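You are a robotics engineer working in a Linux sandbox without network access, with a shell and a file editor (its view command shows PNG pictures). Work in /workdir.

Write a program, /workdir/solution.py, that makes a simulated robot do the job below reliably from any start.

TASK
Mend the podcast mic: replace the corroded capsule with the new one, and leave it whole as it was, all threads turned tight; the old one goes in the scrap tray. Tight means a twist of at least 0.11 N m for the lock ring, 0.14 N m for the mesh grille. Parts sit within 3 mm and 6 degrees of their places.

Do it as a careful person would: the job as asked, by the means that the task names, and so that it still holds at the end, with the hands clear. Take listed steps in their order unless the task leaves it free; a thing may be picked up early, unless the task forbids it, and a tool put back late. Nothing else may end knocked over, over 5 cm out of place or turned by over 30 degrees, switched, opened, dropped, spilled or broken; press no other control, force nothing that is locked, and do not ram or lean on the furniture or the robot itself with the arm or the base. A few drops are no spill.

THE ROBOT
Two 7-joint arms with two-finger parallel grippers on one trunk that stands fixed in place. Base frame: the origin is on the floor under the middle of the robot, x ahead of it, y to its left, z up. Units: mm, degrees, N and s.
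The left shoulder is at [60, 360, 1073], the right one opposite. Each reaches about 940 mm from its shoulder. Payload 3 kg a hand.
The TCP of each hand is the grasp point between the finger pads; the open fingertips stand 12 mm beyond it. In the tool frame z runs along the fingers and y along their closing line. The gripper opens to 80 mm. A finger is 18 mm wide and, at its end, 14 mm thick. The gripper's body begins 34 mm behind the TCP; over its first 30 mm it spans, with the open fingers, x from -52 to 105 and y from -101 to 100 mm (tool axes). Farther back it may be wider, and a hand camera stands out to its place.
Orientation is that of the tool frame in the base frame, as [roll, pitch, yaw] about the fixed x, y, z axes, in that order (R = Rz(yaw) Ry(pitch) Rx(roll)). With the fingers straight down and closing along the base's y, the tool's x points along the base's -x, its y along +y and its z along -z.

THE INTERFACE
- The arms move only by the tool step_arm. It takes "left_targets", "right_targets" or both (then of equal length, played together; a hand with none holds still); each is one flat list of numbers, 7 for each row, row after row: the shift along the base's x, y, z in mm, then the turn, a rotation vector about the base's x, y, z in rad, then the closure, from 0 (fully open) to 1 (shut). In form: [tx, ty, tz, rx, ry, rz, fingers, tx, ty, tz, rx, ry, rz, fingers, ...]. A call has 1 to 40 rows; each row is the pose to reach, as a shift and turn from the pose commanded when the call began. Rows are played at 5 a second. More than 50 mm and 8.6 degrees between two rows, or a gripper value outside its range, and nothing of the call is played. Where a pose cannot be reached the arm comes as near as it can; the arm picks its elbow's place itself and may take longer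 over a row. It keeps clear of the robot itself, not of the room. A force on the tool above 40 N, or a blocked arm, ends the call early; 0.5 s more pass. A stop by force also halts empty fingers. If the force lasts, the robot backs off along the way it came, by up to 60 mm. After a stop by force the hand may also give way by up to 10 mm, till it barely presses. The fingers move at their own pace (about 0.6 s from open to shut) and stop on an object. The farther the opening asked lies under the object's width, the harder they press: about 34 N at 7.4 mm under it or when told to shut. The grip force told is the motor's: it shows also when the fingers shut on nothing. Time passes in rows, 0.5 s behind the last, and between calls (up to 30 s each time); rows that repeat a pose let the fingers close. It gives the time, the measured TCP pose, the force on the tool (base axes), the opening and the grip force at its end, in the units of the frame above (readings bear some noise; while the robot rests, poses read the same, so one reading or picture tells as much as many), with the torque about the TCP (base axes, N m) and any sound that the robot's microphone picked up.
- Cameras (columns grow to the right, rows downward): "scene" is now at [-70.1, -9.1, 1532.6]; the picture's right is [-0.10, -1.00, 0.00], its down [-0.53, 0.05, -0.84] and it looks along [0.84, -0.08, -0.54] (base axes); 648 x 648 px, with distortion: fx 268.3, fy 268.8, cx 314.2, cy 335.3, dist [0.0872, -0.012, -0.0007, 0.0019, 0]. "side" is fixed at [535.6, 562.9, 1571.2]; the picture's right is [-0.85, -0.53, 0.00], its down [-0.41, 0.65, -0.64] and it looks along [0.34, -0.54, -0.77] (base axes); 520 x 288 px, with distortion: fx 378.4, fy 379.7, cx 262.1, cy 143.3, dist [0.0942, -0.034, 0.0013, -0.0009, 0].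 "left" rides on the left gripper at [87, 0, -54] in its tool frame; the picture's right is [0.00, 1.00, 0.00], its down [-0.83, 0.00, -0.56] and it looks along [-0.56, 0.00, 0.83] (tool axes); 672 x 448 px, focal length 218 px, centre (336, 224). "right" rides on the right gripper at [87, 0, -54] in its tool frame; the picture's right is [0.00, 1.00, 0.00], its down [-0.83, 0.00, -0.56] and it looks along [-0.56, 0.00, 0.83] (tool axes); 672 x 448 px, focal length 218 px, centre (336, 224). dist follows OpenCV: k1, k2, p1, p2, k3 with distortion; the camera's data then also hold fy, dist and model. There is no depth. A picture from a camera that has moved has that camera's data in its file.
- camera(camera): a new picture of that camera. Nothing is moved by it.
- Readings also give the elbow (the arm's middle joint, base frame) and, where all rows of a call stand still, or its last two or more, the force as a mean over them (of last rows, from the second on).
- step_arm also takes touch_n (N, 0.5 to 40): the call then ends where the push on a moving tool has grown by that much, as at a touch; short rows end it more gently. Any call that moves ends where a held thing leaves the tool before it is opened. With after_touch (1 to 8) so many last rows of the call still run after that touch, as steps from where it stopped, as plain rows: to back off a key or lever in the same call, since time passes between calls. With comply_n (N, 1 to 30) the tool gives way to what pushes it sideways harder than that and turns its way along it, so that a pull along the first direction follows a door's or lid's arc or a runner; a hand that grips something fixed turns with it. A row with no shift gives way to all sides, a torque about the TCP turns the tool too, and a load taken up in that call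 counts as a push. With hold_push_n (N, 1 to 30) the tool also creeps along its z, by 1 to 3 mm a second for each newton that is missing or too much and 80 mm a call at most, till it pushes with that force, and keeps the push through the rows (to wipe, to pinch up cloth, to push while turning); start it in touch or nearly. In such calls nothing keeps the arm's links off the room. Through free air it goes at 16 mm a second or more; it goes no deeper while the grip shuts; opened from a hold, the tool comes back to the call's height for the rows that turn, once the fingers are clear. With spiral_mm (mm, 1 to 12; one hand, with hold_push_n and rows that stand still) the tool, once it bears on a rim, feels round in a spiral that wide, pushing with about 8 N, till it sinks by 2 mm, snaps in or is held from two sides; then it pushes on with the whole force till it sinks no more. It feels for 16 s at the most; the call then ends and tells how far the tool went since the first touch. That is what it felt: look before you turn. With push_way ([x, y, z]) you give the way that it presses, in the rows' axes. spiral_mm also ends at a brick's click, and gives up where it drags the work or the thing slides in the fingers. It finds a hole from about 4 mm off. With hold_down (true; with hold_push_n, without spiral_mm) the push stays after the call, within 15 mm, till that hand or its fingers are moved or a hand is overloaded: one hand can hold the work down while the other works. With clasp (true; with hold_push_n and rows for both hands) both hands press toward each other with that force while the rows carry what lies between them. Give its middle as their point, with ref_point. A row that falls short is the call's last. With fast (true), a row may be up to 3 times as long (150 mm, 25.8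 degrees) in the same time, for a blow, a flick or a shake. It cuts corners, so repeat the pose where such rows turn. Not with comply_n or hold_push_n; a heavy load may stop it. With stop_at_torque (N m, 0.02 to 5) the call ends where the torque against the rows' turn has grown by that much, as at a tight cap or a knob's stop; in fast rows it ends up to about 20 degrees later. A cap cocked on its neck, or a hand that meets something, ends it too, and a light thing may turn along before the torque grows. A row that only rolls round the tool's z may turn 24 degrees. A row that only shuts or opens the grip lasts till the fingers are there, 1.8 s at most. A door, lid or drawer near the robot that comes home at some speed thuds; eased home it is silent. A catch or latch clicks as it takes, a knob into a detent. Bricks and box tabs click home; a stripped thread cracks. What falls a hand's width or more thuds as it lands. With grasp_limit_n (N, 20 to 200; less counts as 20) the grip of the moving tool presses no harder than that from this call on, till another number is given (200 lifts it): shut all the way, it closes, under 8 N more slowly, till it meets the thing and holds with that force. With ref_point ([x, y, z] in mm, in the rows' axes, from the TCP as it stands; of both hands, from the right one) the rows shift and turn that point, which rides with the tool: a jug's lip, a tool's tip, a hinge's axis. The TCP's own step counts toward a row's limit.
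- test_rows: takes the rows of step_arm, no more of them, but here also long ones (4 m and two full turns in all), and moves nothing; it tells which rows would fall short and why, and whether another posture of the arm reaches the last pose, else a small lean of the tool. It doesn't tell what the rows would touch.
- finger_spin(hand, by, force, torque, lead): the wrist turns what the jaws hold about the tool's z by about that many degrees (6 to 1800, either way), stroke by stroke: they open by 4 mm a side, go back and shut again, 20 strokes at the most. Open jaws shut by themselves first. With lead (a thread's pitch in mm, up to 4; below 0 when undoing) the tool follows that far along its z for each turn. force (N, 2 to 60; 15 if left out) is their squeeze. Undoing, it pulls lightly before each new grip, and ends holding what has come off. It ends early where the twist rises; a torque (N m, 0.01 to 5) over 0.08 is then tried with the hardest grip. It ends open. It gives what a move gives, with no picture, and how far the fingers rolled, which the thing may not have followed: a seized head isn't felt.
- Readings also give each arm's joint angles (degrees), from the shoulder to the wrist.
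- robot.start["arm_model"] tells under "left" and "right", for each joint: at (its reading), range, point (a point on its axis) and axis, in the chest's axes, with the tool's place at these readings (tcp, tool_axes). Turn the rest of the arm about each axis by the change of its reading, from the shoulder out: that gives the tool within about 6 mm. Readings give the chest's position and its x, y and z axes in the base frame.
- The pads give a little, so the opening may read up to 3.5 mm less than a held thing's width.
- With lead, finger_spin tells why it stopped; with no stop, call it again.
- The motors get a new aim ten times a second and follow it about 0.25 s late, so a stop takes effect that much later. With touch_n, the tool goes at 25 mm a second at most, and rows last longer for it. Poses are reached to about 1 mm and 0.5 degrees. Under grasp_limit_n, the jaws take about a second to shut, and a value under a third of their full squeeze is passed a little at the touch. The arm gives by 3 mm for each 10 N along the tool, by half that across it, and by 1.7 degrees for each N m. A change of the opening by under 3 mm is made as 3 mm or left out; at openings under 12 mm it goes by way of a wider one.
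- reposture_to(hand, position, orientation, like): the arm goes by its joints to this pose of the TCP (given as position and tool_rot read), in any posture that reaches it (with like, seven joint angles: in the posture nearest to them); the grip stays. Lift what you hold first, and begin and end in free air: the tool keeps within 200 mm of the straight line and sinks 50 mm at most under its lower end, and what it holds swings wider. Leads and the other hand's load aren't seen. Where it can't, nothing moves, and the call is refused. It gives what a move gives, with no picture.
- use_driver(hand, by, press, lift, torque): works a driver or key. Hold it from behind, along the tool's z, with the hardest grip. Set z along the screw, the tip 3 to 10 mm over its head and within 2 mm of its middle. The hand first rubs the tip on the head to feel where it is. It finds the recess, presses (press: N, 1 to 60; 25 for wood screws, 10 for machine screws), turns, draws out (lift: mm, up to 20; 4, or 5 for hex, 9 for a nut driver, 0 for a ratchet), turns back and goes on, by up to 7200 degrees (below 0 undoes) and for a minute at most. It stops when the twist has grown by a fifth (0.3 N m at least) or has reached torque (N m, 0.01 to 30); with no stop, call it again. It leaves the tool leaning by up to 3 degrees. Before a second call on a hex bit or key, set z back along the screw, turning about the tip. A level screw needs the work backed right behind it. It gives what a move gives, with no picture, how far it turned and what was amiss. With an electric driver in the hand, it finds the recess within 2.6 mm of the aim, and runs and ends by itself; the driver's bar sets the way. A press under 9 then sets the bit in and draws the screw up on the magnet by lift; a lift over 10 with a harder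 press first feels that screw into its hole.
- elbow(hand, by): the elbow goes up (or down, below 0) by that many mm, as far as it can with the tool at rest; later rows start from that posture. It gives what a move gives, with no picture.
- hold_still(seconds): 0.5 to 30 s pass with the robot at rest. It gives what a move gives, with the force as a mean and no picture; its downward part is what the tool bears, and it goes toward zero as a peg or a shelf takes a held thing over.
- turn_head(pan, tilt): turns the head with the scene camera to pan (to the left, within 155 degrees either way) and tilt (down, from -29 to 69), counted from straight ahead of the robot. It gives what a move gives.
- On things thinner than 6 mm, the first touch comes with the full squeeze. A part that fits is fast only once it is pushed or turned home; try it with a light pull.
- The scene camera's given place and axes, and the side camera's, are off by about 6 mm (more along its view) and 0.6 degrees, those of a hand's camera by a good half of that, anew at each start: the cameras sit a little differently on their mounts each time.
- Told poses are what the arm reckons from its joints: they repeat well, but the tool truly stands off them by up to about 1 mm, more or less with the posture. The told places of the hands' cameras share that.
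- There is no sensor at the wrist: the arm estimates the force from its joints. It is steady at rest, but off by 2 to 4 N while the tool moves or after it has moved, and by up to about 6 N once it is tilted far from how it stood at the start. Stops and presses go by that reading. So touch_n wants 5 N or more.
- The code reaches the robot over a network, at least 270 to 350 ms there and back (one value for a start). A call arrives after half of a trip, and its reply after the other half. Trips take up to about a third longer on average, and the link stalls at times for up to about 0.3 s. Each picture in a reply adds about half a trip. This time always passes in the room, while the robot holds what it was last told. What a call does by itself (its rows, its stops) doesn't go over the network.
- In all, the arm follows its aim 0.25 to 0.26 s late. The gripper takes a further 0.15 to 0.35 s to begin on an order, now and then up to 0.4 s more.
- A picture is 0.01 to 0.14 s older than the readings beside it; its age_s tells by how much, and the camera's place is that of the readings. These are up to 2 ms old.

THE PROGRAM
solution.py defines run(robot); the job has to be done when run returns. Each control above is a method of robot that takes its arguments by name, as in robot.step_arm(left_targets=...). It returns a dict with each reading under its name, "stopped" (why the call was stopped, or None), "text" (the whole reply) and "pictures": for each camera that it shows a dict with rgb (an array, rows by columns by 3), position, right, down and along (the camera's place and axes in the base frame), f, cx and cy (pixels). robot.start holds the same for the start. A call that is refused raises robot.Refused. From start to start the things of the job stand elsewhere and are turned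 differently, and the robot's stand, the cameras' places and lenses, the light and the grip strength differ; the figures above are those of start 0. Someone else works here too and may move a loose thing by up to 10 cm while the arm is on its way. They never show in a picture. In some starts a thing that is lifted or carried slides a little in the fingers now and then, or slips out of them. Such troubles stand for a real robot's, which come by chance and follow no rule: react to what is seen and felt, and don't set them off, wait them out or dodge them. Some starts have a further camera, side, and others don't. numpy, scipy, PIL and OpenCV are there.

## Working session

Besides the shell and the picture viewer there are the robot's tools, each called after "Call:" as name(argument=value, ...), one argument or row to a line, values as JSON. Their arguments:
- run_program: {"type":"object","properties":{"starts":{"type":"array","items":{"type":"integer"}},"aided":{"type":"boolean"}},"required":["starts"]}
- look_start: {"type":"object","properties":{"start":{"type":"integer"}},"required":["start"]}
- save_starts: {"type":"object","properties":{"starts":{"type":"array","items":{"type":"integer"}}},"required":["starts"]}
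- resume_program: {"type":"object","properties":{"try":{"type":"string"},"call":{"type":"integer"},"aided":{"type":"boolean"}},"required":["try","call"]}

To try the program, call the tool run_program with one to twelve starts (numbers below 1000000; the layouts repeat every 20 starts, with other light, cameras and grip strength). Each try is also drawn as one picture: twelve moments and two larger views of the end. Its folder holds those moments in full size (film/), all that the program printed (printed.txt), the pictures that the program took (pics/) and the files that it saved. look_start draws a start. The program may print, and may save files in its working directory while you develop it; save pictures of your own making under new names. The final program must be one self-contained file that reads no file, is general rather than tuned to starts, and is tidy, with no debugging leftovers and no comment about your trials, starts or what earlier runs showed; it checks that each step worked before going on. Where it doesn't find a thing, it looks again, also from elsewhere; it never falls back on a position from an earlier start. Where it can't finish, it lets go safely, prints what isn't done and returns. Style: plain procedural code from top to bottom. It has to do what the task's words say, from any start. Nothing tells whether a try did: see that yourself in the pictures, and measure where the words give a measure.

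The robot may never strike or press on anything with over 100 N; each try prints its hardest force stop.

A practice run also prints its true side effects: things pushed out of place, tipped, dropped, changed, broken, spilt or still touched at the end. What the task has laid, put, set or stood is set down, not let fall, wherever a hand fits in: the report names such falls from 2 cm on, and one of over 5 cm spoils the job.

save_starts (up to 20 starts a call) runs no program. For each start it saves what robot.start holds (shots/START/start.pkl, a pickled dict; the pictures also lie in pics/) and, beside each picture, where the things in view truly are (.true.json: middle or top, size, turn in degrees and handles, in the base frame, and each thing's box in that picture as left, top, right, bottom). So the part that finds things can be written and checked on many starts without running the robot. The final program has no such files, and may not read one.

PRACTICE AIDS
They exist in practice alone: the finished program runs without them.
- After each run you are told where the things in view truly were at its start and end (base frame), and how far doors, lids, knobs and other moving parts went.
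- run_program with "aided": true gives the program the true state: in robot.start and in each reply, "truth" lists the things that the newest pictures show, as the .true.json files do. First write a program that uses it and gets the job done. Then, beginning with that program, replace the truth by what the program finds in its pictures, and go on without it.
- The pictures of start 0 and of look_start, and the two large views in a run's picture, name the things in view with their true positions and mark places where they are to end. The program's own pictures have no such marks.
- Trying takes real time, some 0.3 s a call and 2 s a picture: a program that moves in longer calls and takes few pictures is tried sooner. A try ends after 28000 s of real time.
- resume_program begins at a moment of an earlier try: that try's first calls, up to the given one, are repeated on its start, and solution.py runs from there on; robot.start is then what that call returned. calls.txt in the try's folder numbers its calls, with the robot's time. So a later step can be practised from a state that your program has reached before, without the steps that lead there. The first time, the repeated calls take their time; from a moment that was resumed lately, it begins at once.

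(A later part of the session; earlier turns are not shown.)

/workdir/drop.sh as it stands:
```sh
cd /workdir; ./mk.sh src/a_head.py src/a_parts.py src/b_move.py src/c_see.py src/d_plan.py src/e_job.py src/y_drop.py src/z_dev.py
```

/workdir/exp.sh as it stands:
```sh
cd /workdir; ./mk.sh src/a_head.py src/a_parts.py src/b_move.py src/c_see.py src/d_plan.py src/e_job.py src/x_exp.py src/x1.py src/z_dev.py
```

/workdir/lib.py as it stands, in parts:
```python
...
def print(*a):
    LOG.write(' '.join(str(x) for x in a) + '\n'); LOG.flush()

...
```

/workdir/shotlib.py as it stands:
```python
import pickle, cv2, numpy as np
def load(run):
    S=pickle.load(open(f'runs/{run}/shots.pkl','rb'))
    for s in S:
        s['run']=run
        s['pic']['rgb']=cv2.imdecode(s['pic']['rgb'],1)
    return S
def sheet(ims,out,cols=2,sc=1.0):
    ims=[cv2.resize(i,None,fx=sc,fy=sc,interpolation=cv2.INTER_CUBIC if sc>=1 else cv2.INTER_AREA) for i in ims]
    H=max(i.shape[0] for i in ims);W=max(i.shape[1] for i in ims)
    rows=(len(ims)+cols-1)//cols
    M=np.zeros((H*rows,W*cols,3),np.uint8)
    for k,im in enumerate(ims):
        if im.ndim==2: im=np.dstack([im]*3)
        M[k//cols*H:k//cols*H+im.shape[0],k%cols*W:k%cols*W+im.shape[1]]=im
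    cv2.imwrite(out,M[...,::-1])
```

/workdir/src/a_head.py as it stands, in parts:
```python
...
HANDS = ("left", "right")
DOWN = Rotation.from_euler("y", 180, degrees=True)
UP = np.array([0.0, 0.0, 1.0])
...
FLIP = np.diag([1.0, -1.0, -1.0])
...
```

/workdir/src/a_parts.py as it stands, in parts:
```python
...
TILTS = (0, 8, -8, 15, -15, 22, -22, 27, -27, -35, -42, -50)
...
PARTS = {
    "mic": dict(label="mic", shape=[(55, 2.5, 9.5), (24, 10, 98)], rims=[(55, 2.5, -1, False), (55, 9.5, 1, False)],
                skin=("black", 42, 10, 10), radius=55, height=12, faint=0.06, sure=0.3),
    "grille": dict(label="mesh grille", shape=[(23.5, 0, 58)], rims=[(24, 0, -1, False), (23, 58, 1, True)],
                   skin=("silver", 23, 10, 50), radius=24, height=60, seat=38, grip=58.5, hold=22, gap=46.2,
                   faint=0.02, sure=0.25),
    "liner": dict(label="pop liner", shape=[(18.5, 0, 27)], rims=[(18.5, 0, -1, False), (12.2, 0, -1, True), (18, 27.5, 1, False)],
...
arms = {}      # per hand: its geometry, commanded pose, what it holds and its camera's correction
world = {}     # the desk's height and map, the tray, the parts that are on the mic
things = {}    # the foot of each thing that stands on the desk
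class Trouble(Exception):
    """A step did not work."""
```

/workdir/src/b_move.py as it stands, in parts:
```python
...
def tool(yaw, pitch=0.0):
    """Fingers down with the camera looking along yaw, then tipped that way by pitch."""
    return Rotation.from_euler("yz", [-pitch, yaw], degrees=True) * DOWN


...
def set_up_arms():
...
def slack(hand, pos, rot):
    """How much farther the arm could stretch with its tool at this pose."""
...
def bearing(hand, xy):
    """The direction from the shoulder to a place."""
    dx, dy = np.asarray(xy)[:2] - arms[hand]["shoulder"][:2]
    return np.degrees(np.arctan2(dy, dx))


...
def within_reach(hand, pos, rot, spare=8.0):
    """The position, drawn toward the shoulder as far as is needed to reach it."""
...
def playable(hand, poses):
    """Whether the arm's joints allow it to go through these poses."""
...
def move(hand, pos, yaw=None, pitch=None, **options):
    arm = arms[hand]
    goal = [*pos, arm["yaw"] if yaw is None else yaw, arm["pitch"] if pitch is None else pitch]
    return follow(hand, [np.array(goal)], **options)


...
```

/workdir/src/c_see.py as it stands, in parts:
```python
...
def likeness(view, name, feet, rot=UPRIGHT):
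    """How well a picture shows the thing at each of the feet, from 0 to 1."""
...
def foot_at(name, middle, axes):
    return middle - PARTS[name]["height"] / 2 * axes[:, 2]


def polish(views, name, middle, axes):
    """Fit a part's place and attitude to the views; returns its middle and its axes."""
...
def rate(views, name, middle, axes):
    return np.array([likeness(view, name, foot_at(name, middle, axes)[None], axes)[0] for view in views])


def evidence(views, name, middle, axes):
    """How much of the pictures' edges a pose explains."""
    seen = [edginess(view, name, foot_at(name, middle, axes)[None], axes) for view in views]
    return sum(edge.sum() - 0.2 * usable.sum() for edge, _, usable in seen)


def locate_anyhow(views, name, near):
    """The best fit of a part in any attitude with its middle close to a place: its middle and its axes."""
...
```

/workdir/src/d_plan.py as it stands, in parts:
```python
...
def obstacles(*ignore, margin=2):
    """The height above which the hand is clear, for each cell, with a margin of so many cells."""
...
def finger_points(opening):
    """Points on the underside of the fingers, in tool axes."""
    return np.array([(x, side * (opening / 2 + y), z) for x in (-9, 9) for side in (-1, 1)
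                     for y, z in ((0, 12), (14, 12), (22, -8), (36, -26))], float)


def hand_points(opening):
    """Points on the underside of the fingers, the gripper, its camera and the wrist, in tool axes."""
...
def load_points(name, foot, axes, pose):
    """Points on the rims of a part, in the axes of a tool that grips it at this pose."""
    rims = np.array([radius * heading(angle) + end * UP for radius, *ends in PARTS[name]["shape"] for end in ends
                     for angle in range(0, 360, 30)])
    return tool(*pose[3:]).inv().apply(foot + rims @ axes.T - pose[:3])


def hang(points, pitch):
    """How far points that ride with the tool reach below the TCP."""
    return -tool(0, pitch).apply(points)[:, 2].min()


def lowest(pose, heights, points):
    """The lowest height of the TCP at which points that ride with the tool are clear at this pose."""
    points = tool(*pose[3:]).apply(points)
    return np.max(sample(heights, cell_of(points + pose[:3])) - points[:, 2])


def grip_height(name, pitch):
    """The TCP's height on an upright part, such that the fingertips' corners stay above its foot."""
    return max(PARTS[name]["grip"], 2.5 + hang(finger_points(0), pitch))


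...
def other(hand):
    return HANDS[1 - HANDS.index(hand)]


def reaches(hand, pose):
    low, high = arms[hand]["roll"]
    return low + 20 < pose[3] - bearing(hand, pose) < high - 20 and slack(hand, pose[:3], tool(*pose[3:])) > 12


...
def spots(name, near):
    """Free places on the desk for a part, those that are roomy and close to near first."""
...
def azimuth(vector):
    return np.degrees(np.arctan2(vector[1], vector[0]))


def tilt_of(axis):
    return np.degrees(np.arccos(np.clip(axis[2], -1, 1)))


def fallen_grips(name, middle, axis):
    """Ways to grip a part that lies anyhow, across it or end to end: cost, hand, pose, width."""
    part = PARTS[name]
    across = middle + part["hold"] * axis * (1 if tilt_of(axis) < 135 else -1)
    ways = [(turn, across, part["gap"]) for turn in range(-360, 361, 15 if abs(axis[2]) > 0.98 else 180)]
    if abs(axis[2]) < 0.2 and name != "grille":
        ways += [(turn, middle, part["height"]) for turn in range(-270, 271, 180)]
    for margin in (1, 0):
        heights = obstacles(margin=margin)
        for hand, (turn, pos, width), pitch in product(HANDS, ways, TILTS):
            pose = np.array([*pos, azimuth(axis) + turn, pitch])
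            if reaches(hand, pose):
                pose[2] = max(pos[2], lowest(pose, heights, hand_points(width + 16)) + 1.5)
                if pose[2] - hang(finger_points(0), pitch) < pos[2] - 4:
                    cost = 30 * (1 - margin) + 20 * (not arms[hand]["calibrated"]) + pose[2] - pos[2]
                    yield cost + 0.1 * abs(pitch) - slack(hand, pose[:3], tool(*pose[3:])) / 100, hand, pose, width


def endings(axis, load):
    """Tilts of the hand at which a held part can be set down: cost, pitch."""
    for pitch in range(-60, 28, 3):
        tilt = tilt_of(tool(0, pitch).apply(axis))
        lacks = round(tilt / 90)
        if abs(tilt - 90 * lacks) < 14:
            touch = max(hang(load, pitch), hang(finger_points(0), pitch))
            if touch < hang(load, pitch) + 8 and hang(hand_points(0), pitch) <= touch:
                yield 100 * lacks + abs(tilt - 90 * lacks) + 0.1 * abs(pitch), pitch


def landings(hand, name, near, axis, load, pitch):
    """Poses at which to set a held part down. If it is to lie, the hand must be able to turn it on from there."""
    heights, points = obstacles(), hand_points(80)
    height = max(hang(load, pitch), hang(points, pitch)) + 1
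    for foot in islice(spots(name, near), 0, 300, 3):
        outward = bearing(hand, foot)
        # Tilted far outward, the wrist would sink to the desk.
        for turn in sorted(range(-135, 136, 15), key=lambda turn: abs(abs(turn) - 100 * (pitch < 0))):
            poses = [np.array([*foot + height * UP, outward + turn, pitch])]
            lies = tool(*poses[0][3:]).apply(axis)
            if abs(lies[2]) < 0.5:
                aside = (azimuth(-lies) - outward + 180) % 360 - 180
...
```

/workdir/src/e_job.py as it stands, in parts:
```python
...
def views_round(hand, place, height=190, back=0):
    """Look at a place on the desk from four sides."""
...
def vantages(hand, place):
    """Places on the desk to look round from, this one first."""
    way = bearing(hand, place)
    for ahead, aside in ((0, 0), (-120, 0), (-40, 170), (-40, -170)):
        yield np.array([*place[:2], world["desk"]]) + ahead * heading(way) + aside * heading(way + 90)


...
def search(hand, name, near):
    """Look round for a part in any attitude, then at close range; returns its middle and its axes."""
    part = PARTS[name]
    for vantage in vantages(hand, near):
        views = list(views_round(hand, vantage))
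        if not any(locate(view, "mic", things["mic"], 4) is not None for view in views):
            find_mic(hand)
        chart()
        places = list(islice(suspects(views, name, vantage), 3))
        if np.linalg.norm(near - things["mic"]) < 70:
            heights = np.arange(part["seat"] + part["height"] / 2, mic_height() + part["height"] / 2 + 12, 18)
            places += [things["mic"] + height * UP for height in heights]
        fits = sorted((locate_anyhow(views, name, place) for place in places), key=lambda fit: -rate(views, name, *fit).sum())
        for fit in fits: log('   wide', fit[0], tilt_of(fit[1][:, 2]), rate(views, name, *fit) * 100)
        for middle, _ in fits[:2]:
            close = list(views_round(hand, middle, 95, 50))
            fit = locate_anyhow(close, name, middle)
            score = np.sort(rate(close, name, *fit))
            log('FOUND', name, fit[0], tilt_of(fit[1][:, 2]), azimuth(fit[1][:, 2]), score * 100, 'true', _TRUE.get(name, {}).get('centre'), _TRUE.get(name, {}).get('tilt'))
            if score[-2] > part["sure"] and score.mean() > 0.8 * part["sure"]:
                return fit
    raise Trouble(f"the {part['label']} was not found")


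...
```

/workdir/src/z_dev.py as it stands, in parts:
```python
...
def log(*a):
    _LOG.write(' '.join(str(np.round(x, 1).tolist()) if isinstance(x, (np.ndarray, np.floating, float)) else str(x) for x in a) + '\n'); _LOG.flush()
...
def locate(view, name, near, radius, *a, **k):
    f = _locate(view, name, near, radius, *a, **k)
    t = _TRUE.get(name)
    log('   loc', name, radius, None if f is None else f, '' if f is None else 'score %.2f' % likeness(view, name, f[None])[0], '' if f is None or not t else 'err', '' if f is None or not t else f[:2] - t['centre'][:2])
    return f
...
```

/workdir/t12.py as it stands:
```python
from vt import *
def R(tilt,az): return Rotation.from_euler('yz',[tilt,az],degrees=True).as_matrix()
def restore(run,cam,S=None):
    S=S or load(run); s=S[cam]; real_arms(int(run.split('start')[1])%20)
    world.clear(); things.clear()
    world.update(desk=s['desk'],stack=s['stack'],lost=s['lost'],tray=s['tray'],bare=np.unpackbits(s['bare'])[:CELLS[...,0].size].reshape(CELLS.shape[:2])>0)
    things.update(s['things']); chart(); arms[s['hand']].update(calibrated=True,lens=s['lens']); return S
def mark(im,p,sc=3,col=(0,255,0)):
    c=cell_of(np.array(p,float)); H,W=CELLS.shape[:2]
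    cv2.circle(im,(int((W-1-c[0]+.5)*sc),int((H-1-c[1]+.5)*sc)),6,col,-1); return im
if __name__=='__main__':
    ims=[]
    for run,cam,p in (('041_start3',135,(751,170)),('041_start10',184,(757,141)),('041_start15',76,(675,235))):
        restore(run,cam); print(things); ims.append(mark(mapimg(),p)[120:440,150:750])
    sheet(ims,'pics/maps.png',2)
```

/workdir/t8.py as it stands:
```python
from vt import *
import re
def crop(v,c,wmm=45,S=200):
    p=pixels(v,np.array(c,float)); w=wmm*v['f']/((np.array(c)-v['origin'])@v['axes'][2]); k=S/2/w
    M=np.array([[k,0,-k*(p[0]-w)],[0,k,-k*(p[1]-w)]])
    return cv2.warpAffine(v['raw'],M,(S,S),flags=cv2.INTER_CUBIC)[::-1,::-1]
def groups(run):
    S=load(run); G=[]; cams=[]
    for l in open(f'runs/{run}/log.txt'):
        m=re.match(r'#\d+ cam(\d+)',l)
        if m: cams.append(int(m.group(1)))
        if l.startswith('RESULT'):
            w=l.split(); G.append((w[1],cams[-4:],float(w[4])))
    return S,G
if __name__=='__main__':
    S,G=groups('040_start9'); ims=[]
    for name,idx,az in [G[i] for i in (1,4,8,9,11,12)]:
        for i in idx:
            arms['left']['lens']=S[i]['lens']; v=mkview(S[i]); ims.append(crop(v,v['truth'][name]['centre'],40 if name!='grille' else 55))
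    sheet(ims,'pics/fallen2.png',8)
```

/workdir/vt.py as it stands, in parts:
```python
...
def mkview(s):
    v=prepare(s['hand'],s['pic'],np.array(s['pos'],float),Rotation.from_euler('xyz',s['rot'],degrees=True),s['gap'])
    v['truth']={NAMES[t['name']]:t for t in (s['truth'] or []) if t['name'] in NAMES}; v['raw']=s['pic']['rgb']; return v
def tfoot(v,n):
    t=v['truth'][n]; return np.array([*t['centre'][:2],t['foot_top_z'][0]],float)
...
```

```bash
cd /workdir; cat > t13.py <<'E'
from t12 import *
from t8 import crop
CASES=[('041_start3',41),('041_start10',173),('041_start15',253),('041_start10',33),('041_start10',200),('041_start3',33)]
if __name__=='__main__':
    ims=[]
    for run,c in CASES:
        S=restore(run,c)
        for i in range(c-3,c+1):
            v=mkview(S[i]); t=[mkview(S[j])['truth'].get('grille') for j in range(c-3,c+1)]; t=[x for x in t if x]
            cen=t[-1]['centre']
            ims.append(crop(v,cen,50,260))
    sheet(ims,'pics/grilles.png',4)
E
python3 t13.py
```

```text
(no output)
```

View /workdir/pics/grilles.png

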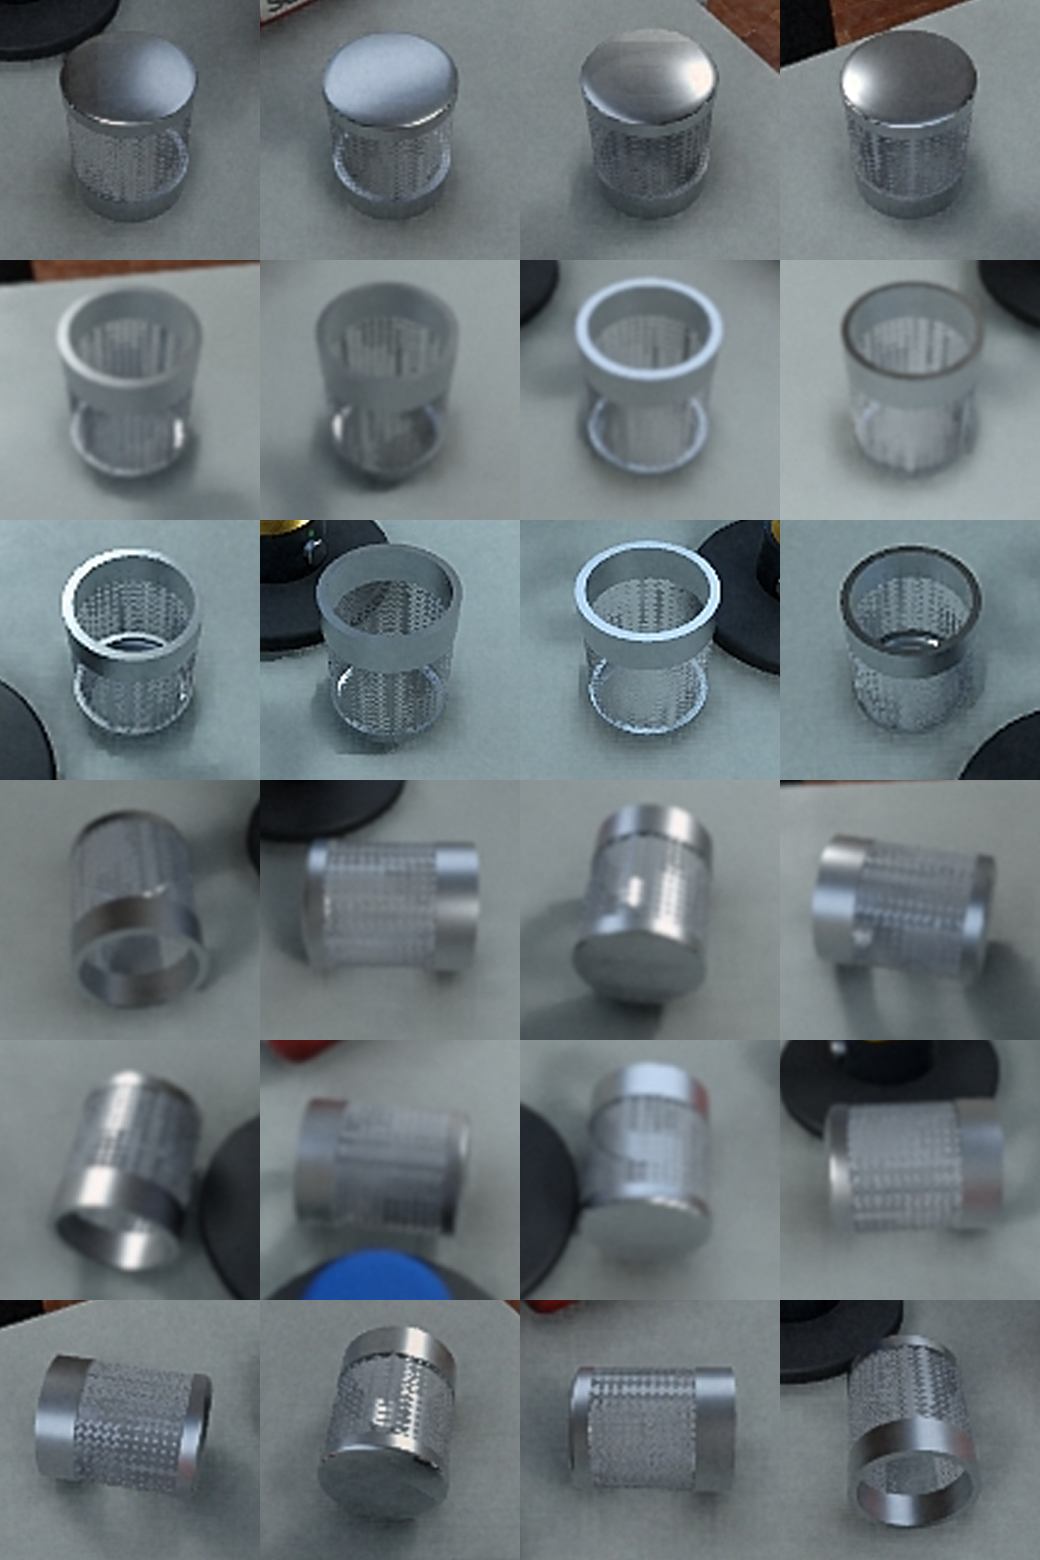

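```bash
cd /workdir; cat > t14.py <<'E'
from t13 import *
import re
from multiprocessing import Pool
cases=[]
for run in ('041_start3','041_start10','041_start15'):
    c=0
    for l in open(f'runs/{run}/log.txt'):
        m=re.match(r'#\d+ cam(\d+)',l)
        if m: c=int(m.group(1))
        if l.startswith('FOUND grille'):
            p=np.array(eval(re.search(r'\[.*?\]',l).group(0))); cases.append((run,c,p))
cases=[c for c in cases if c[1] in (25,33,41,173,184,200,216,253,266,314)]
VAR={'old':PARTS['grille']['rims'],
 'A':[(24,0,-1,False),(20,0,-1,True),(24,14,0,False),(23,58,1,True)],
 'B':[(24,0,-1,True),(20,0,-1,True),(24,14,0,False),(23.5,52,0,False),(23,58,1,True)]}
def f(a):
    run,c,p=a
    S=restore(run,c); V=[mkview(S[i]) for i in range(c-3,c+1)]
    t=[v['truth']['grille'] for v in V if 'grille' in v['truth']]; o=f"{run[4:]} c{c} true {t[-1]['tilt'] if t else '?'} "
    for k,r in VAR.items():
        PARTS['grille']['rims']=r
        m,ax=locate_anyhow(V,'grille',p); m2,ax2=polish(V,'grille',m,ax@FLIP)
        o+=f"| {k} t{tilt_of(ax[:,2]):.0f} az{azimuth(ax[:,2]):.0f} ev {evidence(V,'grille',m,ax):.0f}/{evidence(V,'grille',m2,ax2):.0f} sc {np.sort(rate(V,'grille',m,ax))[-2]:.2f} e{np.round(m-t[-1]['centre']).astype(int).tolist() if t else ''}"
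    return o
with Pool(6) as P:
    for o in P.map(f,cases): print(o)
E
nproc; OMP_NUM_THREADS=1 python3 t14.py
```

```text
2
Still running in the background as job /tmp/bash_jobs.1000/672d0cac0fe3 (pid 6277).
```

```bash
cd /workdir; cat /tmp/bash_jobs.1000/672d0cac0fe3/stdout; ./LL 041_start15 '.' 1148 1160; cat src/x_turns.py src/x_exp.py; python3 - <<'E'
import json,glob
for s in range(20):
    T={}
    for f in glob.glob(f'/workdir/shots/{s}/pics/*.true.json')+glob.glob(f'/workdir/shots/{s}/*.true.json'):
        d=json.load(open(f)); d=d if isinstance(d,list) else d.get('things',d)
        for t in d: T[t['name']]=t
    if s==0: print(list(T))
    print(s,{k[:7]:[int(x) for x in (T[k].get('centre') or T[k].get('top'))[:2]] for k in T if k in('podcast mic','new capsule','scrap tray')})
E
```

```text
2
#1148 cam193 l in_place<grasp
   loc old 12 [666.5,-33.4,739.5] score 0.60 err [1.5,0.6]
#1149 2109.5 grasp<scrap l [665.9,-33.6,833] [180,-35.2,-17.9] F [0.1,-3.5,-0.6] Mz 0.5 gap 48.0 e1217 j 40 98 -97
#1150 cam194 l in_place<grasp
   loc old 12 [666.5,-33.5,739.5] score 0.57 err [1.5,0.5]
#1151 2111.2 grasp<scrap l [665.8,-34,795.6] [-180,-34.9,-17.9] F [1.6,-3.8,-0.1] Mz 0.4 gap 48.0 e1192 j 39 96 -94
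#1152 lower<grasp l[665.7,-34,768.1] y-18 F[1.4,-3.3,0.8] M0.5 g48.0 
#1153 cam195 l grasp<scrap
   loc old 6 [666.4,-34.2,739.5] score 0.65 err [1.4,-0.2]
#1154 2114.8 settle<grasp<scrap l [665.7,-33.8,768.1] [-180,-34.9,-18] F [1.4,-3.3,0.8] Mz 0.5 gap 48.0 e1173 j 37 93 -92
#1155 2115.8 settle<grasp<scrap l [666.9,-33.4,767.8] [-180,-34.9,-18] F [1.2,-3.2,0.6] Mz 0.5 gap 48.0 e1173 j 37 93 -92
#1156 grip<grasp l[666.6,-33.3,768.9] y-18 F[2.1,-2.6,2.5] M0.4 g21.4 ['STOP 1 (left hand): the force on the tool passed its limit at 49 N (the readings are fro
#1157 2120.0 travel<carry<scrap l [666.9,-33.8,821.1] [-180,-34.9,-17.9] F [2.8,-4.7,0.6] Mz 0.3 gap 21.4 e1209 j 39 97 -96
#1158 2123.6 travel<carry<scrap l [856.2,20.5,821.1] [-179.9,-34.8,-23.2] F [0.8,-2.2,0.7] Mz 0.4 gap 21.3 e1075 j 47 55 -150
#1159 cam196 l over_tray<scrap
red 0.8
#1160 lower<set_dow l[855.7,20.4,782.1] y-23 F[1.1,-3.2,3.2] M0.5 g21.3 

def R(axis):
    return Rotation.from_euler('yz', [tilt_of(axis), azimuth(axis)], degrees=True).as_matrix()
def run(r):
    global robot
    robot = r
    set_up_arms()
    world.update(bare=np.zeros(CELLS.shape[:2], bool), stack=list(BROKEN), lost={}, scrapped=False, fast=True)
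    get_ready(); world['lost'].clear()
    h = max(HANDS, key=lambda h: slack(h, things["mic"], DOWN))
    things['new'] = np.array([*_TRUE['new']['centre'][:2], world['desk']]); chart()
    while world['stack'] != ['old']:
        advance()
    for name in ('new', 'liner', 'ring', 'grille'):
        axis = UP.copy(); c = things.pop(name) + PARTS[name]['height'] / 2 * UP
        for flip in (-1, -1, 1, 1):
            try:
                hand, pose, width, load, goal = plan_turn(name, c, R(flip * axis))
                log('PLAN', name, pose, goal)
                at = turn_up(name, c, R(flip * axis))
            except Trouble as e:
                log('TROUBLE', e); return
            axis = (tool(*goal[3:]) * tool(*pose[3:]).inv()).apply(axis)
            for v in islice(views_round(h, np.array([*at[:2], world['desk']])), 4): pass
            t = _TRUE[name]; c = np.array(t['centre'], float)
            log('RESULT', name, 'expected', tilt_of(axis), azimuth(axis), 'true', t['tilt'], t['yaw'], c)
            if abs(tilt_of(axis) - t['tilt']) > 30: break
            axis = Rotation.from_euler('yz', [t['tilt'], azimuth(axis)], degrees=True).apply(UP)
        things[name] = np.array([*c[:2], world['desk']]); chart()
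    park(h)

def tr(h='left', *names):
    r = robot.camera(camera=h)
    log('      ', [(_SHORT[t['name']], t['centre'], t['yaw'], t['tilt']) for t in r['truth'] if _SHORT.get(t['name']) in names])
def resume(r):
    global robot
    robot = r
    reading.update(r.start)
    st = _pickle.load(open('/workdir/shots/0/start.pkl', 'rb')) if False else None
    for hand, s in zip(HANDS, (1, -1)):
        arms[hand] = dict(shoulder=np.array([60., 360 * s, 1073]), drop=207., offset=88., span=719., sense=s, roll=np.sort(s * np.array([-209., 119])), yaw=0.0, opening=80.0, held=None, lens=np.zeros(6), calibrated=True)
        take_measured_pose(hand)
['podcast mic', 'new capsule', 'pop liner', 'mesh grille', 'pod scrap', 'scrap tray', 'pink keycap', 'cream keycap']
0 {'podcast': [829, 137], 'new cap': [844, 271], 'scrap t': [860, -30]}
1 {'podcast': [818, 183], 'new cap': [661, 205], 'scrap t': [810, -30]}
2 {'podcast': [759, 85], 'new cap': [884, 78], 'scrap t': [810, -80]}
3 {'podcast': [678, 38], 'new cap': [760, 182], 'scrap t': [810, -130]}
4 {'podcast': [764, 191], 'new cap': [787, 62], 'scrap t': [810, -30]}
5 {'podcast': [731, 110], 'new cap': [810, 275], 'scrap t': [810, -80]}
6 {'podcast': [805, 57], 'new cap': [762, 240], 'scrap t': [860, -130]}
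7 {'podcast': [809, -107], 'new cap': [807, 79], 'scrap t': [810, -280]}
8 {'podcast': [779, 46], 'new cap': [608, 51], 'scrap t': [810, -130]}
9 {'podcast': [746, 3], 'new cap': [666, 191], 'scrap t': [810, -180]}
10 {'podcast': [777, 224], 'new cap': [810, 114], 'scrap t': [756, -4]}
11 {'podcast': [769, 74], 'new cap': [873, 64], 'scrap t': [810, -80]}
12 {'podcast': [700, 104], 'new cap': [838, 228], 'scrap t': [810, -80]}
13 {'podcast': [736, -43], 'new cap': [699, 155]}
14 {'podcast': [779, 139], 'new cap': [736, 260]}
15 {'podcast': [812, 205], 'new cap': [708, 394]}
16 {'podcast': [756, 69], 'new cap': [855, 67], 'scrap t': [810, -80]}
17 {'podcast': [686, 106], 'new cap': [791, 111], 'scrap t': [810, -80]}
18 {'podcast': [699, 151], 'new cap': [863, 270], 'scrap t': [860, 20]}
19 {'podcast': [801, 115], 'new cap': [716, 219], 'scrap t': [810, -80]}
```

```bash
cd /workdir; cat /tmp/bash_jobs.1000/672d0cac0fe3/stdout; top -bn1 | head -15; free -m
```

```text
2
top - 07:46:53 up  7:35,  0 users,  load average: 0.00, 0.05, 0.31
Tasks: 89 total, 1 running, 88 sleep, 0 d-sleep, 0 stopped, 0 zombie
%Cpu(s):  2.4 us,  0.0 sy,  0.0 ni, 97.6 id,  0.0 wa,  0.0 hi,  0.0 si,  0.0 st 
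MiB Mem :   3984.7 total,    461.2 free,   3609.7 used,     75.8 buff/cache     
MiB Swap:      0.0 total,      0.0 free,      0.0 used.    375.1 avail Mem 

  PID USER      PR  NI    VIRT    RES    SHR S  %CPU  %MEM     TIME+ COMMAND
    1 root      10 -10   65888  13760  10052 S   0.0   0.3   1:20.16 process_a+
    2 root      20   0       0      0      0 S   0.0   0.0   0:00.00 kthreadd
    3 root      20   0       0      0      0 S   0.0   0.0   0:00.00 pool_work+
    4 root       0 -20       0      0      0 I   0.0   0.0   0:00.00 kworker/R+
    5 root       0 -20       0      0      0 I   0.0   0.0   0:00.00 kworker/R+
    6 root       0 -20       0      0      0 I   0.0   0.0   0:00.00 kworker/R+
    7 root       0 -20       0      0      0 I   0.0   0.0   0:00.00 kworker/R+
    8 root       0 -20       0      0      0 I   0.0   0.0   0:00.00 kworker/R+
               total        used        free      shared  buff/cache   available
Mem:            3984        3609         461          13          75         375
Swap:              0           0           0
```

```bash
cd /workdir; kill -- -$(cat /tmp/bash_jobs.1000/672d0cac0fe3/pid); sleep 1; cat > t14.py <<'E'
from t13 import *
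import re
VAR={'old':PARTS['grille']['rims'],
 'A':[(24,0,-1,False),(20,0,-1,True),(24,14,0,False),(23,58,1,True)],
 'B':[(24,0,-1,True),(20,0,-1,True),(24,14,0,False),(23.5,52,0,False),(23,58,1,True)]}
for run in ('041_start3','041_start10','041_start15'):
    c=0; S=load(run)
    for l in open(f'runs/{run}/log.txt'):
        m=re.match(r'#\d+ cam(\d+)',l)
        if m: c=int(m.group(1))
        if l.startswith('FOUND grille') and c in (25,33,41,173,184,200,216,253,266,314):
            g=re.match(r'FOUND grille (\[.*?\]) (\S+) (\S+)',l); p=np.array(eval(g.group(1))); ax=R(float(g.group(2)),float(g.group(3)))
            restore(run,c,S); V=[mkview(S[i]) for i in range(c-3,c+1)]
            t=[v['truth']['grille'] for v in V if 'grille' in v['truth']]; o=f"{run[4:]} c{c} true {t[-1]['tilt'] if t else '?'} "
            for k,r in VAR.items():
                PARTS['grille']['rims']=r
                F=[polish(V,'grille',*polish(V,'grille',p,a)) for a in (ax,ax@FLIP)]; F.sort(key=lambda f:-evidence(V,'grille',*f)); m,a=F[0]
                o+=f"| {k} t{tilt_of(a[:,2]):.0f} az{azimuth(a[:,2]):.0f} ev {evidence(V,'grille',m,a):.0f}/{evidence(V,'grille',*F[1]):.0f} sc {np.sort(rate(V,'grille',m,a))[-2]:.2f} {np.round(m-t[-1]['centre']).astype(int).tolist() if t else ''}"
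            print(o,flush=True)
    del S
E
OMP_NUM_THREADS=1 timeout 500 python3 t14.py
```

```text
start3 c25 true 106 | old t74 az77 ev 55/38 sc 0.46 [0, 2, 1]| A t106 az-103 ev 55/50 sc 0.41 [0, -1, 1]| B t106 az-103 ev 74/36 sc 0.42 [0, -1, 1]
start3 c33 true 90 | old t90 az52 ev 49/46 sc 0.50 [-1, 0, 1]| A t90 az53 ev 57/43 sc 0.46 [-1, -1, 1]| B t90 az53 ev 66/41 sc 0.45 [-1, -1, 0]
start3 c41 true 0 | old t1 az127 ev 67/38 sc 0.52 [-1, 0, 0]| A t1 az131 ev 78/41 sc 0.50 [-1, 0, 0]| B t1 az144 ev 84/50 sc 0.48 [-1, 0, 0]
start10 c25 true 90 | old t89 az127 ev 39/38 sc 0.41 [0, 0, 1]| A t90 az127 ev 55/31 sc 0.41 [1, 0, 1]| B t90 az127 ev 64/29 sc 0.40 [1, 0, 1]
start10 c33 true 90 | old t89 az-105 ev 46/41 sc 0.50 [0, -3, 1]| A t90 az75 ev 46/38 sc 0.42 [1, 0, 1]| B t90 az75 ev 56/32 sc 0.42 [1, 0, 1]
start10 c41 true ? | old t3 az80 ev 88/63 sc 0.60 | A t179 az58 ev 102/86 sc 0.62 | B t179 az63 ev 133/91 sc 0.61 
start10 c173 true 180 | old t3 az81 ev 72/54 sc 0.52 [1, 0, 3]| A t179 az74 ev 93/70 sc 0.52 [1, 0, 1]| B t179 az88 ev 121/74 sc 0.54 [1, 0, 0]
start10 c184 true 90 | old t90 az-19 ev 42/39 sc 0.47 [3, -1, 1]| A t90 az160 ev 49/37 sc 0.44 [1, 0, 2]| B t89 az161 ev 54/32 sc 0.42 [1, 0, 2]
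start10 c200 true 90 | old t90 az-19 ev 43/43 sc 0.47 [3, -1, 1]| A t91 az160 ev 54/39 sc 0.42 [1, 0, 1]| B t90 az161 ev 58/35 sc 0.41 [1, 0, 1]
start10 c216 true 90 | old t90 az-19 ev 38/37 sc 0.45 [3, -1, 1]| A t90 az161 ev 49/34 sc 0.42 [1, 0, 1]| B t90 az161 ev 54/32 sc 0.40 [1, 0, 1]
start15 c25 true 90 | old t90 az87 ev 39/38 sc 0.48 [1, 2, 0]| A t89 az-93 ev 46/40 sc 0.37 [1, 0, 1]| B t89 az-93 ev 61/39 sc 0.40 [1, 0, 0]
start15 c33 true ? | old t2 az62 ev 78/63 sc 0.55 | A t179 az75 ev 96/78 sc 0.55 | B t179 az65 ev 128/73 sc 0.56 
start15 c253 true 180 | old t3 az-76 ev 80/55 sc 0.57 [0, 1, 4]| A t179 az-25 ev 96/77 sc 0.56 [1, 1, 0]| B t179 az40 ev 125/79 sc 0.55 [1, 1, 0]
start15 c266 true ? | old t3 az81 ev 76/62 sc 0.54 | A t180 az57 ev 96/72 sc 0.57 | B t180 az69 ev 131/72 sc 0.62 
start15 c314 true 180 | old t2 az64 ev 76/57 sc 0.53 [1, 1, 3]| A t180 az84 ev 88/74 sc 0.55 [1, 1, 0]| B t180 az77 ev 118/70 sc 0.55 [1, 1, 0]
```

```bash
cd /workdir; cat > t15.py <<'E'
from vt import *
import glob,os
VAR={'old':PARTS['grille']['rims'],
 'B':[(24,0,-1,True),(20,0,-1,True),(24,14,0,False),(23.5,52,0,False),(23,58,1,True)]}
for d in sorted(glob.glob('runs/033_*')):
    run=os.path.basename(d); S=load(run); o={k:[] for k in VAR}
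    for s in S:
        if 'lens' not in s or s.get('held')=='grille': continue
        if not any(b in s['by'] for b in ('grasp','put_aside','make_fast')): continue
        arms[s['hand']]['lens']=s['lens']
        v=mkview(s); t=v['truth'].get('grille')
        if not t or t['tilt']>3: continue
        f=tfoot(v,'grille')
        if np.linalg.norm((f-s['pos'])[:2])>15 : continue
        for k,r in VAR.items():
            PARTS['grille']['rims']=r; PARTS['grille']['sure']=0.1
            g=locate(v,'grille',f+[2,2,0],12)
            o[k].append('-' if g is None else '%.0f/%.1f'%(100*likeness(v,'grille',g[None])[0],np.linalg.norm(g-f)))
    print(run[4:],*[k+' '+' '.join(x[:7]) for k,x in o.items()],sep=' | ',flush=True)
E
OMP_NUM_THREADS=1 timeout 550 python3 t15.py
```

```text
start10 | old 43/0.2 41/1.0 48/0.0 49/0.5 50/0.4 47/0.7 50/0.3 | B 46/0.4 44/0.8 47/0.1 48/0.3 49/0.2 45/0.7 46/0.5
start11 | old 51/1.8 37/1.8 55/1.3 54/1.4 53/1.3 52/0.7 47/1.6 | B 52/1.8 41/1.7 51/1.2 53/1.3 51/1.1 52/0.7 49/1.5
start12 | old 47/0.7 45/0.8 49/0.6 | B 48/0.5 45/0.2 47/0.7
start13 | old 52/0.3 53/0.2 52/0.6 | B 54/0.3 52/0.3 53/0.5
start14 | old 45/1.0 50/0.5 47/1.3 52/1.3 54/1.3 55/0.7 50/0.9 | B 46/0.8 50/0.7 49/1.1 49/1.0 49/1.0 51/0.8 50/1.0
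start15 | old 48/0.3 44/0.9 52/0.7 50/0.6 46/0.5 48/1.1 46/1.0 | B 51/0.3 49/0.8 53/0.6 48/0.5 49/0.4 50/0.8 48/1.0
start2 | old 44/0.3 40/1.0 45/0.4 43/1.2 45/1.0 40/1.0 39/1.0 | B 45/0.2 41/0.5 40/0.1 35/0.8 42/0.7 43/0.9 37/0.8
start3 | old 53/1.1 44/1.4 51/0.6 46/0.8 51/0.7 48/0.4 49/1.0 | B 53/1.0 47/0.8 55/0.5 50/0.6 52/0.5 50/0.4 50/1.0
start8 | old 51/0.7 47/0.9 48/1.0 46/0.9 42/1.0 52/0.7 46/0.2 | B 53/0.7 47/0.7 45/0.9 44/0.8 42/0.8 48/0.6 47/0.1
start9 | old 44/2.0 49/1.6 52/1.6 53/1.7 55/1.9 50/0.9 44/2.0 | B 42/1.6 46/2.0 51/1.4 51/1.3 53/1.4 49/1.3 47/1.5
```

```bash
cd /workdir; python3 - <<'E'
import re
p='src/a_parts.py'; s=open(p).read()
s=s.replace('''shape=[(23.5, 0, 58)], rims=[(24, 0, -1, False), (23, 58, 1, True)],
''','''shape=[(23.5, 0, 58)],
                   rims=[(24, 0, -1, True), (20, 0, -1, True), (24, 14, 0, False), (23.5, 52, 0, False), (23, 58, 1, True)],
''')
open(p,'w').write(s)
E
cat > src/x1.py <<'E'

def run(r):
    global robot
    robot = r
    set_up_arms()
    world.update(desk=740)
    for hand, P in (('left', ((650,100),(800,100),(700,330),(650,-100),(850,250))), ('right', ((650,-100),(780,30)))):
        s = arms[hand]['sense']
        move(other(hand), arms[other(hand)]["shoulder"] + [390, -s * 80, -45], 0, 0)
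        move(hand, [620, 200 * s, 930], 0, 0)
        for xy in P:
            for pitch, z in ((-60, 800), (-45, 780), (27, 765)):
                o = ''
                for turn in range(-210, 151, 15):
                    pose = np.array([*xy, z, bearing(hand, xy) + s * turn, pitch])
                    model = slack(hand, pose[:3], tool(*pose[3:])) > 12
                    up = pose * [1, 1, 1, 1, 0] + [0, 0, 60, 0, 0]; up[:3] = within_reach(hand, up[:3], DOWN, 20)
                    ok = model and playable(hand, [up, pose + [0, 0, 40, 0, 0], pose])
                    o += ('|' if turn % 90 == 0 else '') + ('#' if ok else 'x' if model else '.')
                log('MAP', hand, xy, pitch, o)
E
./exp.sh; python3 - <<'E'
import pickle
s=pickle.load(open('/workdir/shots/0/start.pkl','rb')); print(s['arm_model']['left'])
E
```

```text
{'at': [5.86, -20.54, 6.18, 150.96, 2.83, 49.38, 9.81], 'range': [[-164.0, 164.0], [-99.0, 99.0], [-164.0, 164.0], [6.0, 174.0], [-164.0, 164.0], [-33.0, 179.0], [-209.0, 119.0]], 'point': [[60.0, 360.0, 0.0], [60.0, 360.0, 0.0], [-50.3, 371.3, 295.9], [25.2, 354.6, 324.7], [365.0, 291.8, 138.0], [365.0, 291.8, 138.0], [451.9, 276.8, 31.1]], 'axis': [[0.0, 0.0, -1.0], [0.1021, 0.9948, 0.0], [0.349, -0.0358, -0.9364], [0.2018, 0.9787, 0.0378], [-0.7493, 0.1295, 0.6494], [0.1704, 0.9854, 0.0002], [-0.0021, 0.0001, 1.0]], 'slides': [False, False, False, False, False, False, False], 'tcp': [452.1, 276.8, -68.9], 'tool_axes': [[-1.0, 0.0001, -0.0021], [0.0001, 1.0, -0.0001], [0.0021, -0.0001, -1.0]]}
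```

Call:
run_program(
  starts=[0],
  aided=true,
)

```text
start 0: the program ran to its end; ended at 122 s after 335 calls; force stops 0; side effects: none; picture: runs/042_start0/film.png
truly, at the start (base frame, mm): podcast mic middle [829.0, 137.0, 768.0], turned -48.0 degrees; new capsule middle [844.0, 271.0, 757.0], turned 54.0 degrees; pop liner middle [829.0, 137.0, 816.0], turned -48.0 degrees; mesh grille middle [829.0, 137.0, 808.0], turned -48.0 degrees; pod scrap top [860.0, -30.0, 744.0], turned -90.0 degrees; scrap tray middle [860.0, -30.0, 754.0], turned -90.0 degrees; pink keycap middle [750.0, 462.0, 746.0], turned -90.0 degrees; cream keycap middle [725.0, 510.0, 746.0], turned -90.0 degrees
truly, at the end (base frame, mm): podcast mic middle [829.0, 137.0, 768.0], turned -48.0 degrees; new capsule middle [844.0, 271.0, 757.0], turned 54.0 degrees; pop liner middle [829.0, 137.0, 816.0], turned -48.0 degrees; lock ring middle [829.0, 137.0, 795.0], turned -48.0 degrees; mesh grille middle [829.0, 137.0, 808.0], turned -48.0 degrees; pod scrap top [860.0, -30.0, 744.0], turned -90.0 degrees; scrap tray middle [860.0, -30.0, 754.0], turned -90.0 degrees; cream keycap middle [725.0, 510.0, 746.0], turned -90.0 degrees; pink keycap middle [750.0, 462.0, 746.0], turned -90.0 degrees; black knob middle [720.0, 615.0, 748.0], turned -90.0 degrees; pink keycap middle [775.0, 510.0, 746.0], turned -90.0 degrees
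```

```bash
cd /workdir; grep MAP runs/042_start0/log.txt; grep test runs/042_start0/log.txt | cut -d' ' -f3- | sed 's/[0-9]\+ mm/N mm/g' | cut -c1-110 | sort | uniq -c | sort -rn | head
```

```text
MAP left (650, 100) -60 xx|xx####|###...|....##|#####
MAP left (650, 100) -45 xx|xx####|####..|...###|#####
MAP left (650, 100) 27 xx|xx####|######|######|####x
MAP left (800, 100) -60 xx|xx####|......|......|.###x
MAP left (800, 100) -45 xx|xx####|......|......|.###x
MAP left (800, 100) 27 ..|......|.#####|######|.....
MAP left (700, 330) -60 xx|x#####|###...|....##|#####
MAP left (700, 330) -45 xx|x#####|####..|...###|#####
MAP left (700, 330) 27 xx|x#####|######|######|####x
MAP left (650, -100) -60 xx|xxx###|#.....|......|####x
MAP left (650, -100) -45 xx|xxx###|#.....|......|####x
MAP left (650, -100) 27 ..|.....#|######|######|##...
MAP left (850, 250) -60 xx|x#####|......|......|.###x
MAP left (850, 250) -45 xx|x#####|......|......|.###x
MAP left (850, 250) 27 ..|......|.#####|######|.....
MAP right (650, -100) -60 xx|xx####|###...|....##|#####
MAP right (650, -100) -45 xx|xx####|####..|...###|#####
MAP right (650, -100) 27 xx|xx####|######|######|####x
MAP right (780, 30) -60 xx|xx###.|......|......|..##x
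MAP right (780, 30) -45 xx|xx###.|......|......|..##x
MAP right (780, 30) 27 ..|......|..####|#####.|.....
    255 every row is in reach
     12 left hand would fall short: row 8, 9, 10, 11, 12, 13, 14, 15, 16, 17, 18, 19, 20, 21, 22, 23, 24 (row 8: joint
      5 right hand would fall short: row 8, 9, 10, 11, 12, 13, 14, 15, 16, 17, 18, 19, 20, 21, 22, 23, 24 (row 8: join
      4 left hand would fall short: row 7, 8, 9, 10 (row 7: joint 7 at its end (1 is at the shoulder); short by 3.N mm
      4 left hand would fall short: row 7, 8 (row 7: joint 7 at its end (1 is at the shoulder); short by 1.N mm and 19
      3 left hand would fall short: row 8, 9, 10, 11, 12, 13, 14, 15 (row 8: joint 7 at its end (1 is at the shoulder)
      2 right hand would fall short: row 7, 8, 9, 10, 11, 12, 13, 14, 15, 16, 17, 18, 19, 20, 21, 22, 23, 24 (row 7: j
      2 right hand would fall short: row 7, 8, 9, 10 (row 7: joint 7 at its end (1 is at the shoulder); short by 4.0 m
      2 right hand would fall short: row 7, 8, 9, 10 (row 7: joint 7 at its end (1 is at the shoulder); short by 2.0 m
      2 right hand would fall short: row 7, 8 (row 7: joint 7 at its end (1 is at the shoulder); short by 1.N mm and 1
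```

```bash
cd /workdir; python3 - <<'E'
p='src/d_plan.py'; s=open(p).read()
a=s.index('def fallen_grips')
s=s[:a]+'''def fallen_grips(name, middle, axis):
    """Ways to grip a part that lies anyhow, across it or end to end: cost, hand, pose, width."""
    part = PARTS[name]
    across = middle + part["hold"] * axis * (1 if tilt_of(axis) < 135 else -1)
    ways = [(turn, across, part["gap"]) for turn in range(-360, 361, 15 if abs(axis[2]) > 0.98 else 180)]
    if abs(axis[2]) < 0.3:
        ways += [(turn, middle + (part["radius"] - 6) * UP, part["height"]) for turn in range(-270, 271, 180)]
    for margin in (1, 0):
        heights = obstacles(margin=margin)
        for hand, (turn, pos, width), pitch in product(HANDS, ways, TILTS):
            pose = np.array([*pos, azimuth(axis) + turn, pitch])
            if reaches(hand, pose):
                pose[2] = max(pos[2], lowest(pose, heights, hand_points(width + 16)) + 1.5)
                if pose[2] - hang(finger_points(0), pitch) < pos[2] - 4:
                    cost = 30 * (1 - margin) + 20 * (not arms[hand]["calibrated"]) + pose[2] - pos[2]
                    yield cost + 0.1 * abs(pitch) - slack(hand, pose[:3], tool(*pose[3:])) / 100, hand, pose, width


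def endings(axis, load, tilt):
    """Pitches of the hand at which a held part can be set down with about this tilt: cost, pitch."""
    for pitch in range(-60, 28, 3):
        miss = abs(tilt_of(tool(0, pitch).apply(axis)) - tilt)
        if miss < 14:
            touch = max(hang(load, pitch), hang(finger_points(0), pitch))
            if touch < hang(load, pitch) + 8 and hang(hand_points(0), pitch) <= touch:
                yield miss + 0.1 * abs(pitch), pitch


def landings(hand, name, near, axis, load, pitch):
    """Poses at which to set a held part down. If it is to lie, each comes with the grip that will turn it on."""
    heights, points = obstacles(), hand_points(80)
    height = max(hang(load, pitch), hang(points, pitch)) + 1
    feet = list(islice(spots(name, within_reach(hand, near, DOWN, 120)), 0, 400, 3))
    for turn in arms[hand]["sense"] * np.array([-105, -90, 90, -120, 75, -75, -60, 60, -135, -30, 30, 0]):
        for foot in feet:
            outward = bearing(hand, foot)
            poses = [np.array([*foot + height * UP, outward + turn, pitch])]
            lies = tool(*poses[0][3:]).apply(axis)
            if abs(lies[2]) < 0.5:
                aside = (azimuth(-lies) - outward + 180) % 360 - 180
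                poses.append(np.array([*foot + 20 * UP, outward + aside, max(TILTS)]))
            if all(reaches(hand, pose) and lowest(pose, heights, points) < pose[2] for pose in poses):
                yield poses
                break


def plan_turn(name, middle, axes):
    """The move that gets a part nearest to upright: hand, pose and width of the grip, load, pose of the landing."""
    grips = [(cost, hand, pose, width, load_points(name, foot_at(name, middle, axes), axes, pose),
              tool(*pose[3:]).inv().apply(axes[:, 2])) for cost, hand, pose, width in fallen_grips(name, middle, axes[:, 2])]
    above = np.array([0, 0, 60, 0, 0])
    for tilt in (0, 90, 180):
        plans = [(cost + more, hand, pose, width, load, axis, pitch) for cost, hand, pose, width, load, axis in grips
                 for more, pitch in sorted(endings(axis, load, tilt))[:1]]
        for _, hand, pose, width, load, axis, pitch in sorted(plans, key=lambda plan: plan[0])[:20]:
            park(other(hand))
            if playable(hand, [pose + above, pose]):
                for goal, *after in landings(hand, name, middle, axis, load, pitch):
                    if playable(hand, [pose + above, pose, goal + above, goal, *after]):
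                        return hand, pose, width, load, goal
    raise Trouble(f"the {PARTS[name]['label']} lies where it cannot be taken up")
'''
s=s.replace('''    """The TCP's height on an upright part, such that the fingertips' corners stay above its foot."""
    return max(PARTS[name]["grip"], 2.5 + hang(finger_points(0), pitch))''','''    """The TCP's height on an upright part, such that tilted fingers reach no lower than straight ones."""
    return PARTS[name]["grip"] + hang(finger_points(0), pitch) - hang(finger_points(0), 0)''')
open(p,'w').write(s)
p='src/e_job.py'; s=open(p).read()
s=s.replace('''    part = PARTS[name]
    for vantage in vantages(hand, near):
        views = list(views_round(hand, vantage))''','''    part = PARTS[name]
    best, best_score = None, part["sure"]
    for vantage in vantages(hand, near):
        views = list(views_round(hand, vantage))''')
s=s.replace('''            score = np.sort(rate(close, name, *fit))
''','''            score = np.sort(rate(close, name, *fit))[-2]
''')
s=s.replace('''            if score[-2] > part["sure"] and score.mean() > 0.8 * part["sure"]:
                return fit
    raise Trouble(f"the {part['label']} was not found")
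''','''            if score > best_score:
                best, best_score = fit, score
            if best_score > 1.25 * part["sure"]:
                return best
    if best is None:
        raise Trouble(f"the {part['label']} was not found")
    return best
''')
open(p,'w').write(s)
E
cat > t16.py <<'E'
from t12 import *
def park(h): pass
def playable(h,poses): return all(-152<arms[h]['sense']*(p[3]-bearing(h,p))<130 for p in poses)
for run,cam,name,p,tl,az in (('041_start3',135,'new',(751,170,751),90,None),('041_start10',184,'grille',(757,141,764),90,160),('041_start15',76,'liner',(675,235,758.5),90,None)):
    restore(run,cam); things.pop(name,None); print(run,{k:np.round(v[:2]) for k,v in things.items()},world['stack'])
    for a in ([az] if az else range(0,360,45)):
        t0=time.time()
        try:
            h,pose,w,load_,goal=plan_turn(name,np.array(p,float),R(tl,a))
            ax=(tool(*goal[3:])*tool(*pose[3:]).inv()).apply(R(tl,a)[:,2])
            print(' az',a,h,np.round(pose).astype(int),w,np.round(goal).astype(int),'-> tilt %.0f az %.0f'%(tilt_of(ax),azimuth(ax)),'%.1fs'%(time.time()-t0))
        except Trouble as e: print(' az',a,e)
E
python3 t16.py
```

```text
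041_start3 {'mic': array([678.,  39.]), 'grille': array([634., -96.]), 'liner': array([655., 205.]), 'ring': array([736.,  83.])} []Traceback (most recent call last):
  File "/workdir/t16.py", line 9, in <module>
    h,pose,w,load_,goal=plan_turn(name,np.array(p,float),R(tl,a))
                        ~~~~~~~~~^^^^^^^^^^^^^^^^^^^^^^^^^^^^^^^^
  File "<string>", line 254, in plan_turn
  File "<string>", line 126, in park
  File "<string>", line 117, in travel
  File "<string>", line 109, in follow
  File "<string>", line 72, in play
AttributeError: 'R' object has no attribute 'step_arm'
```

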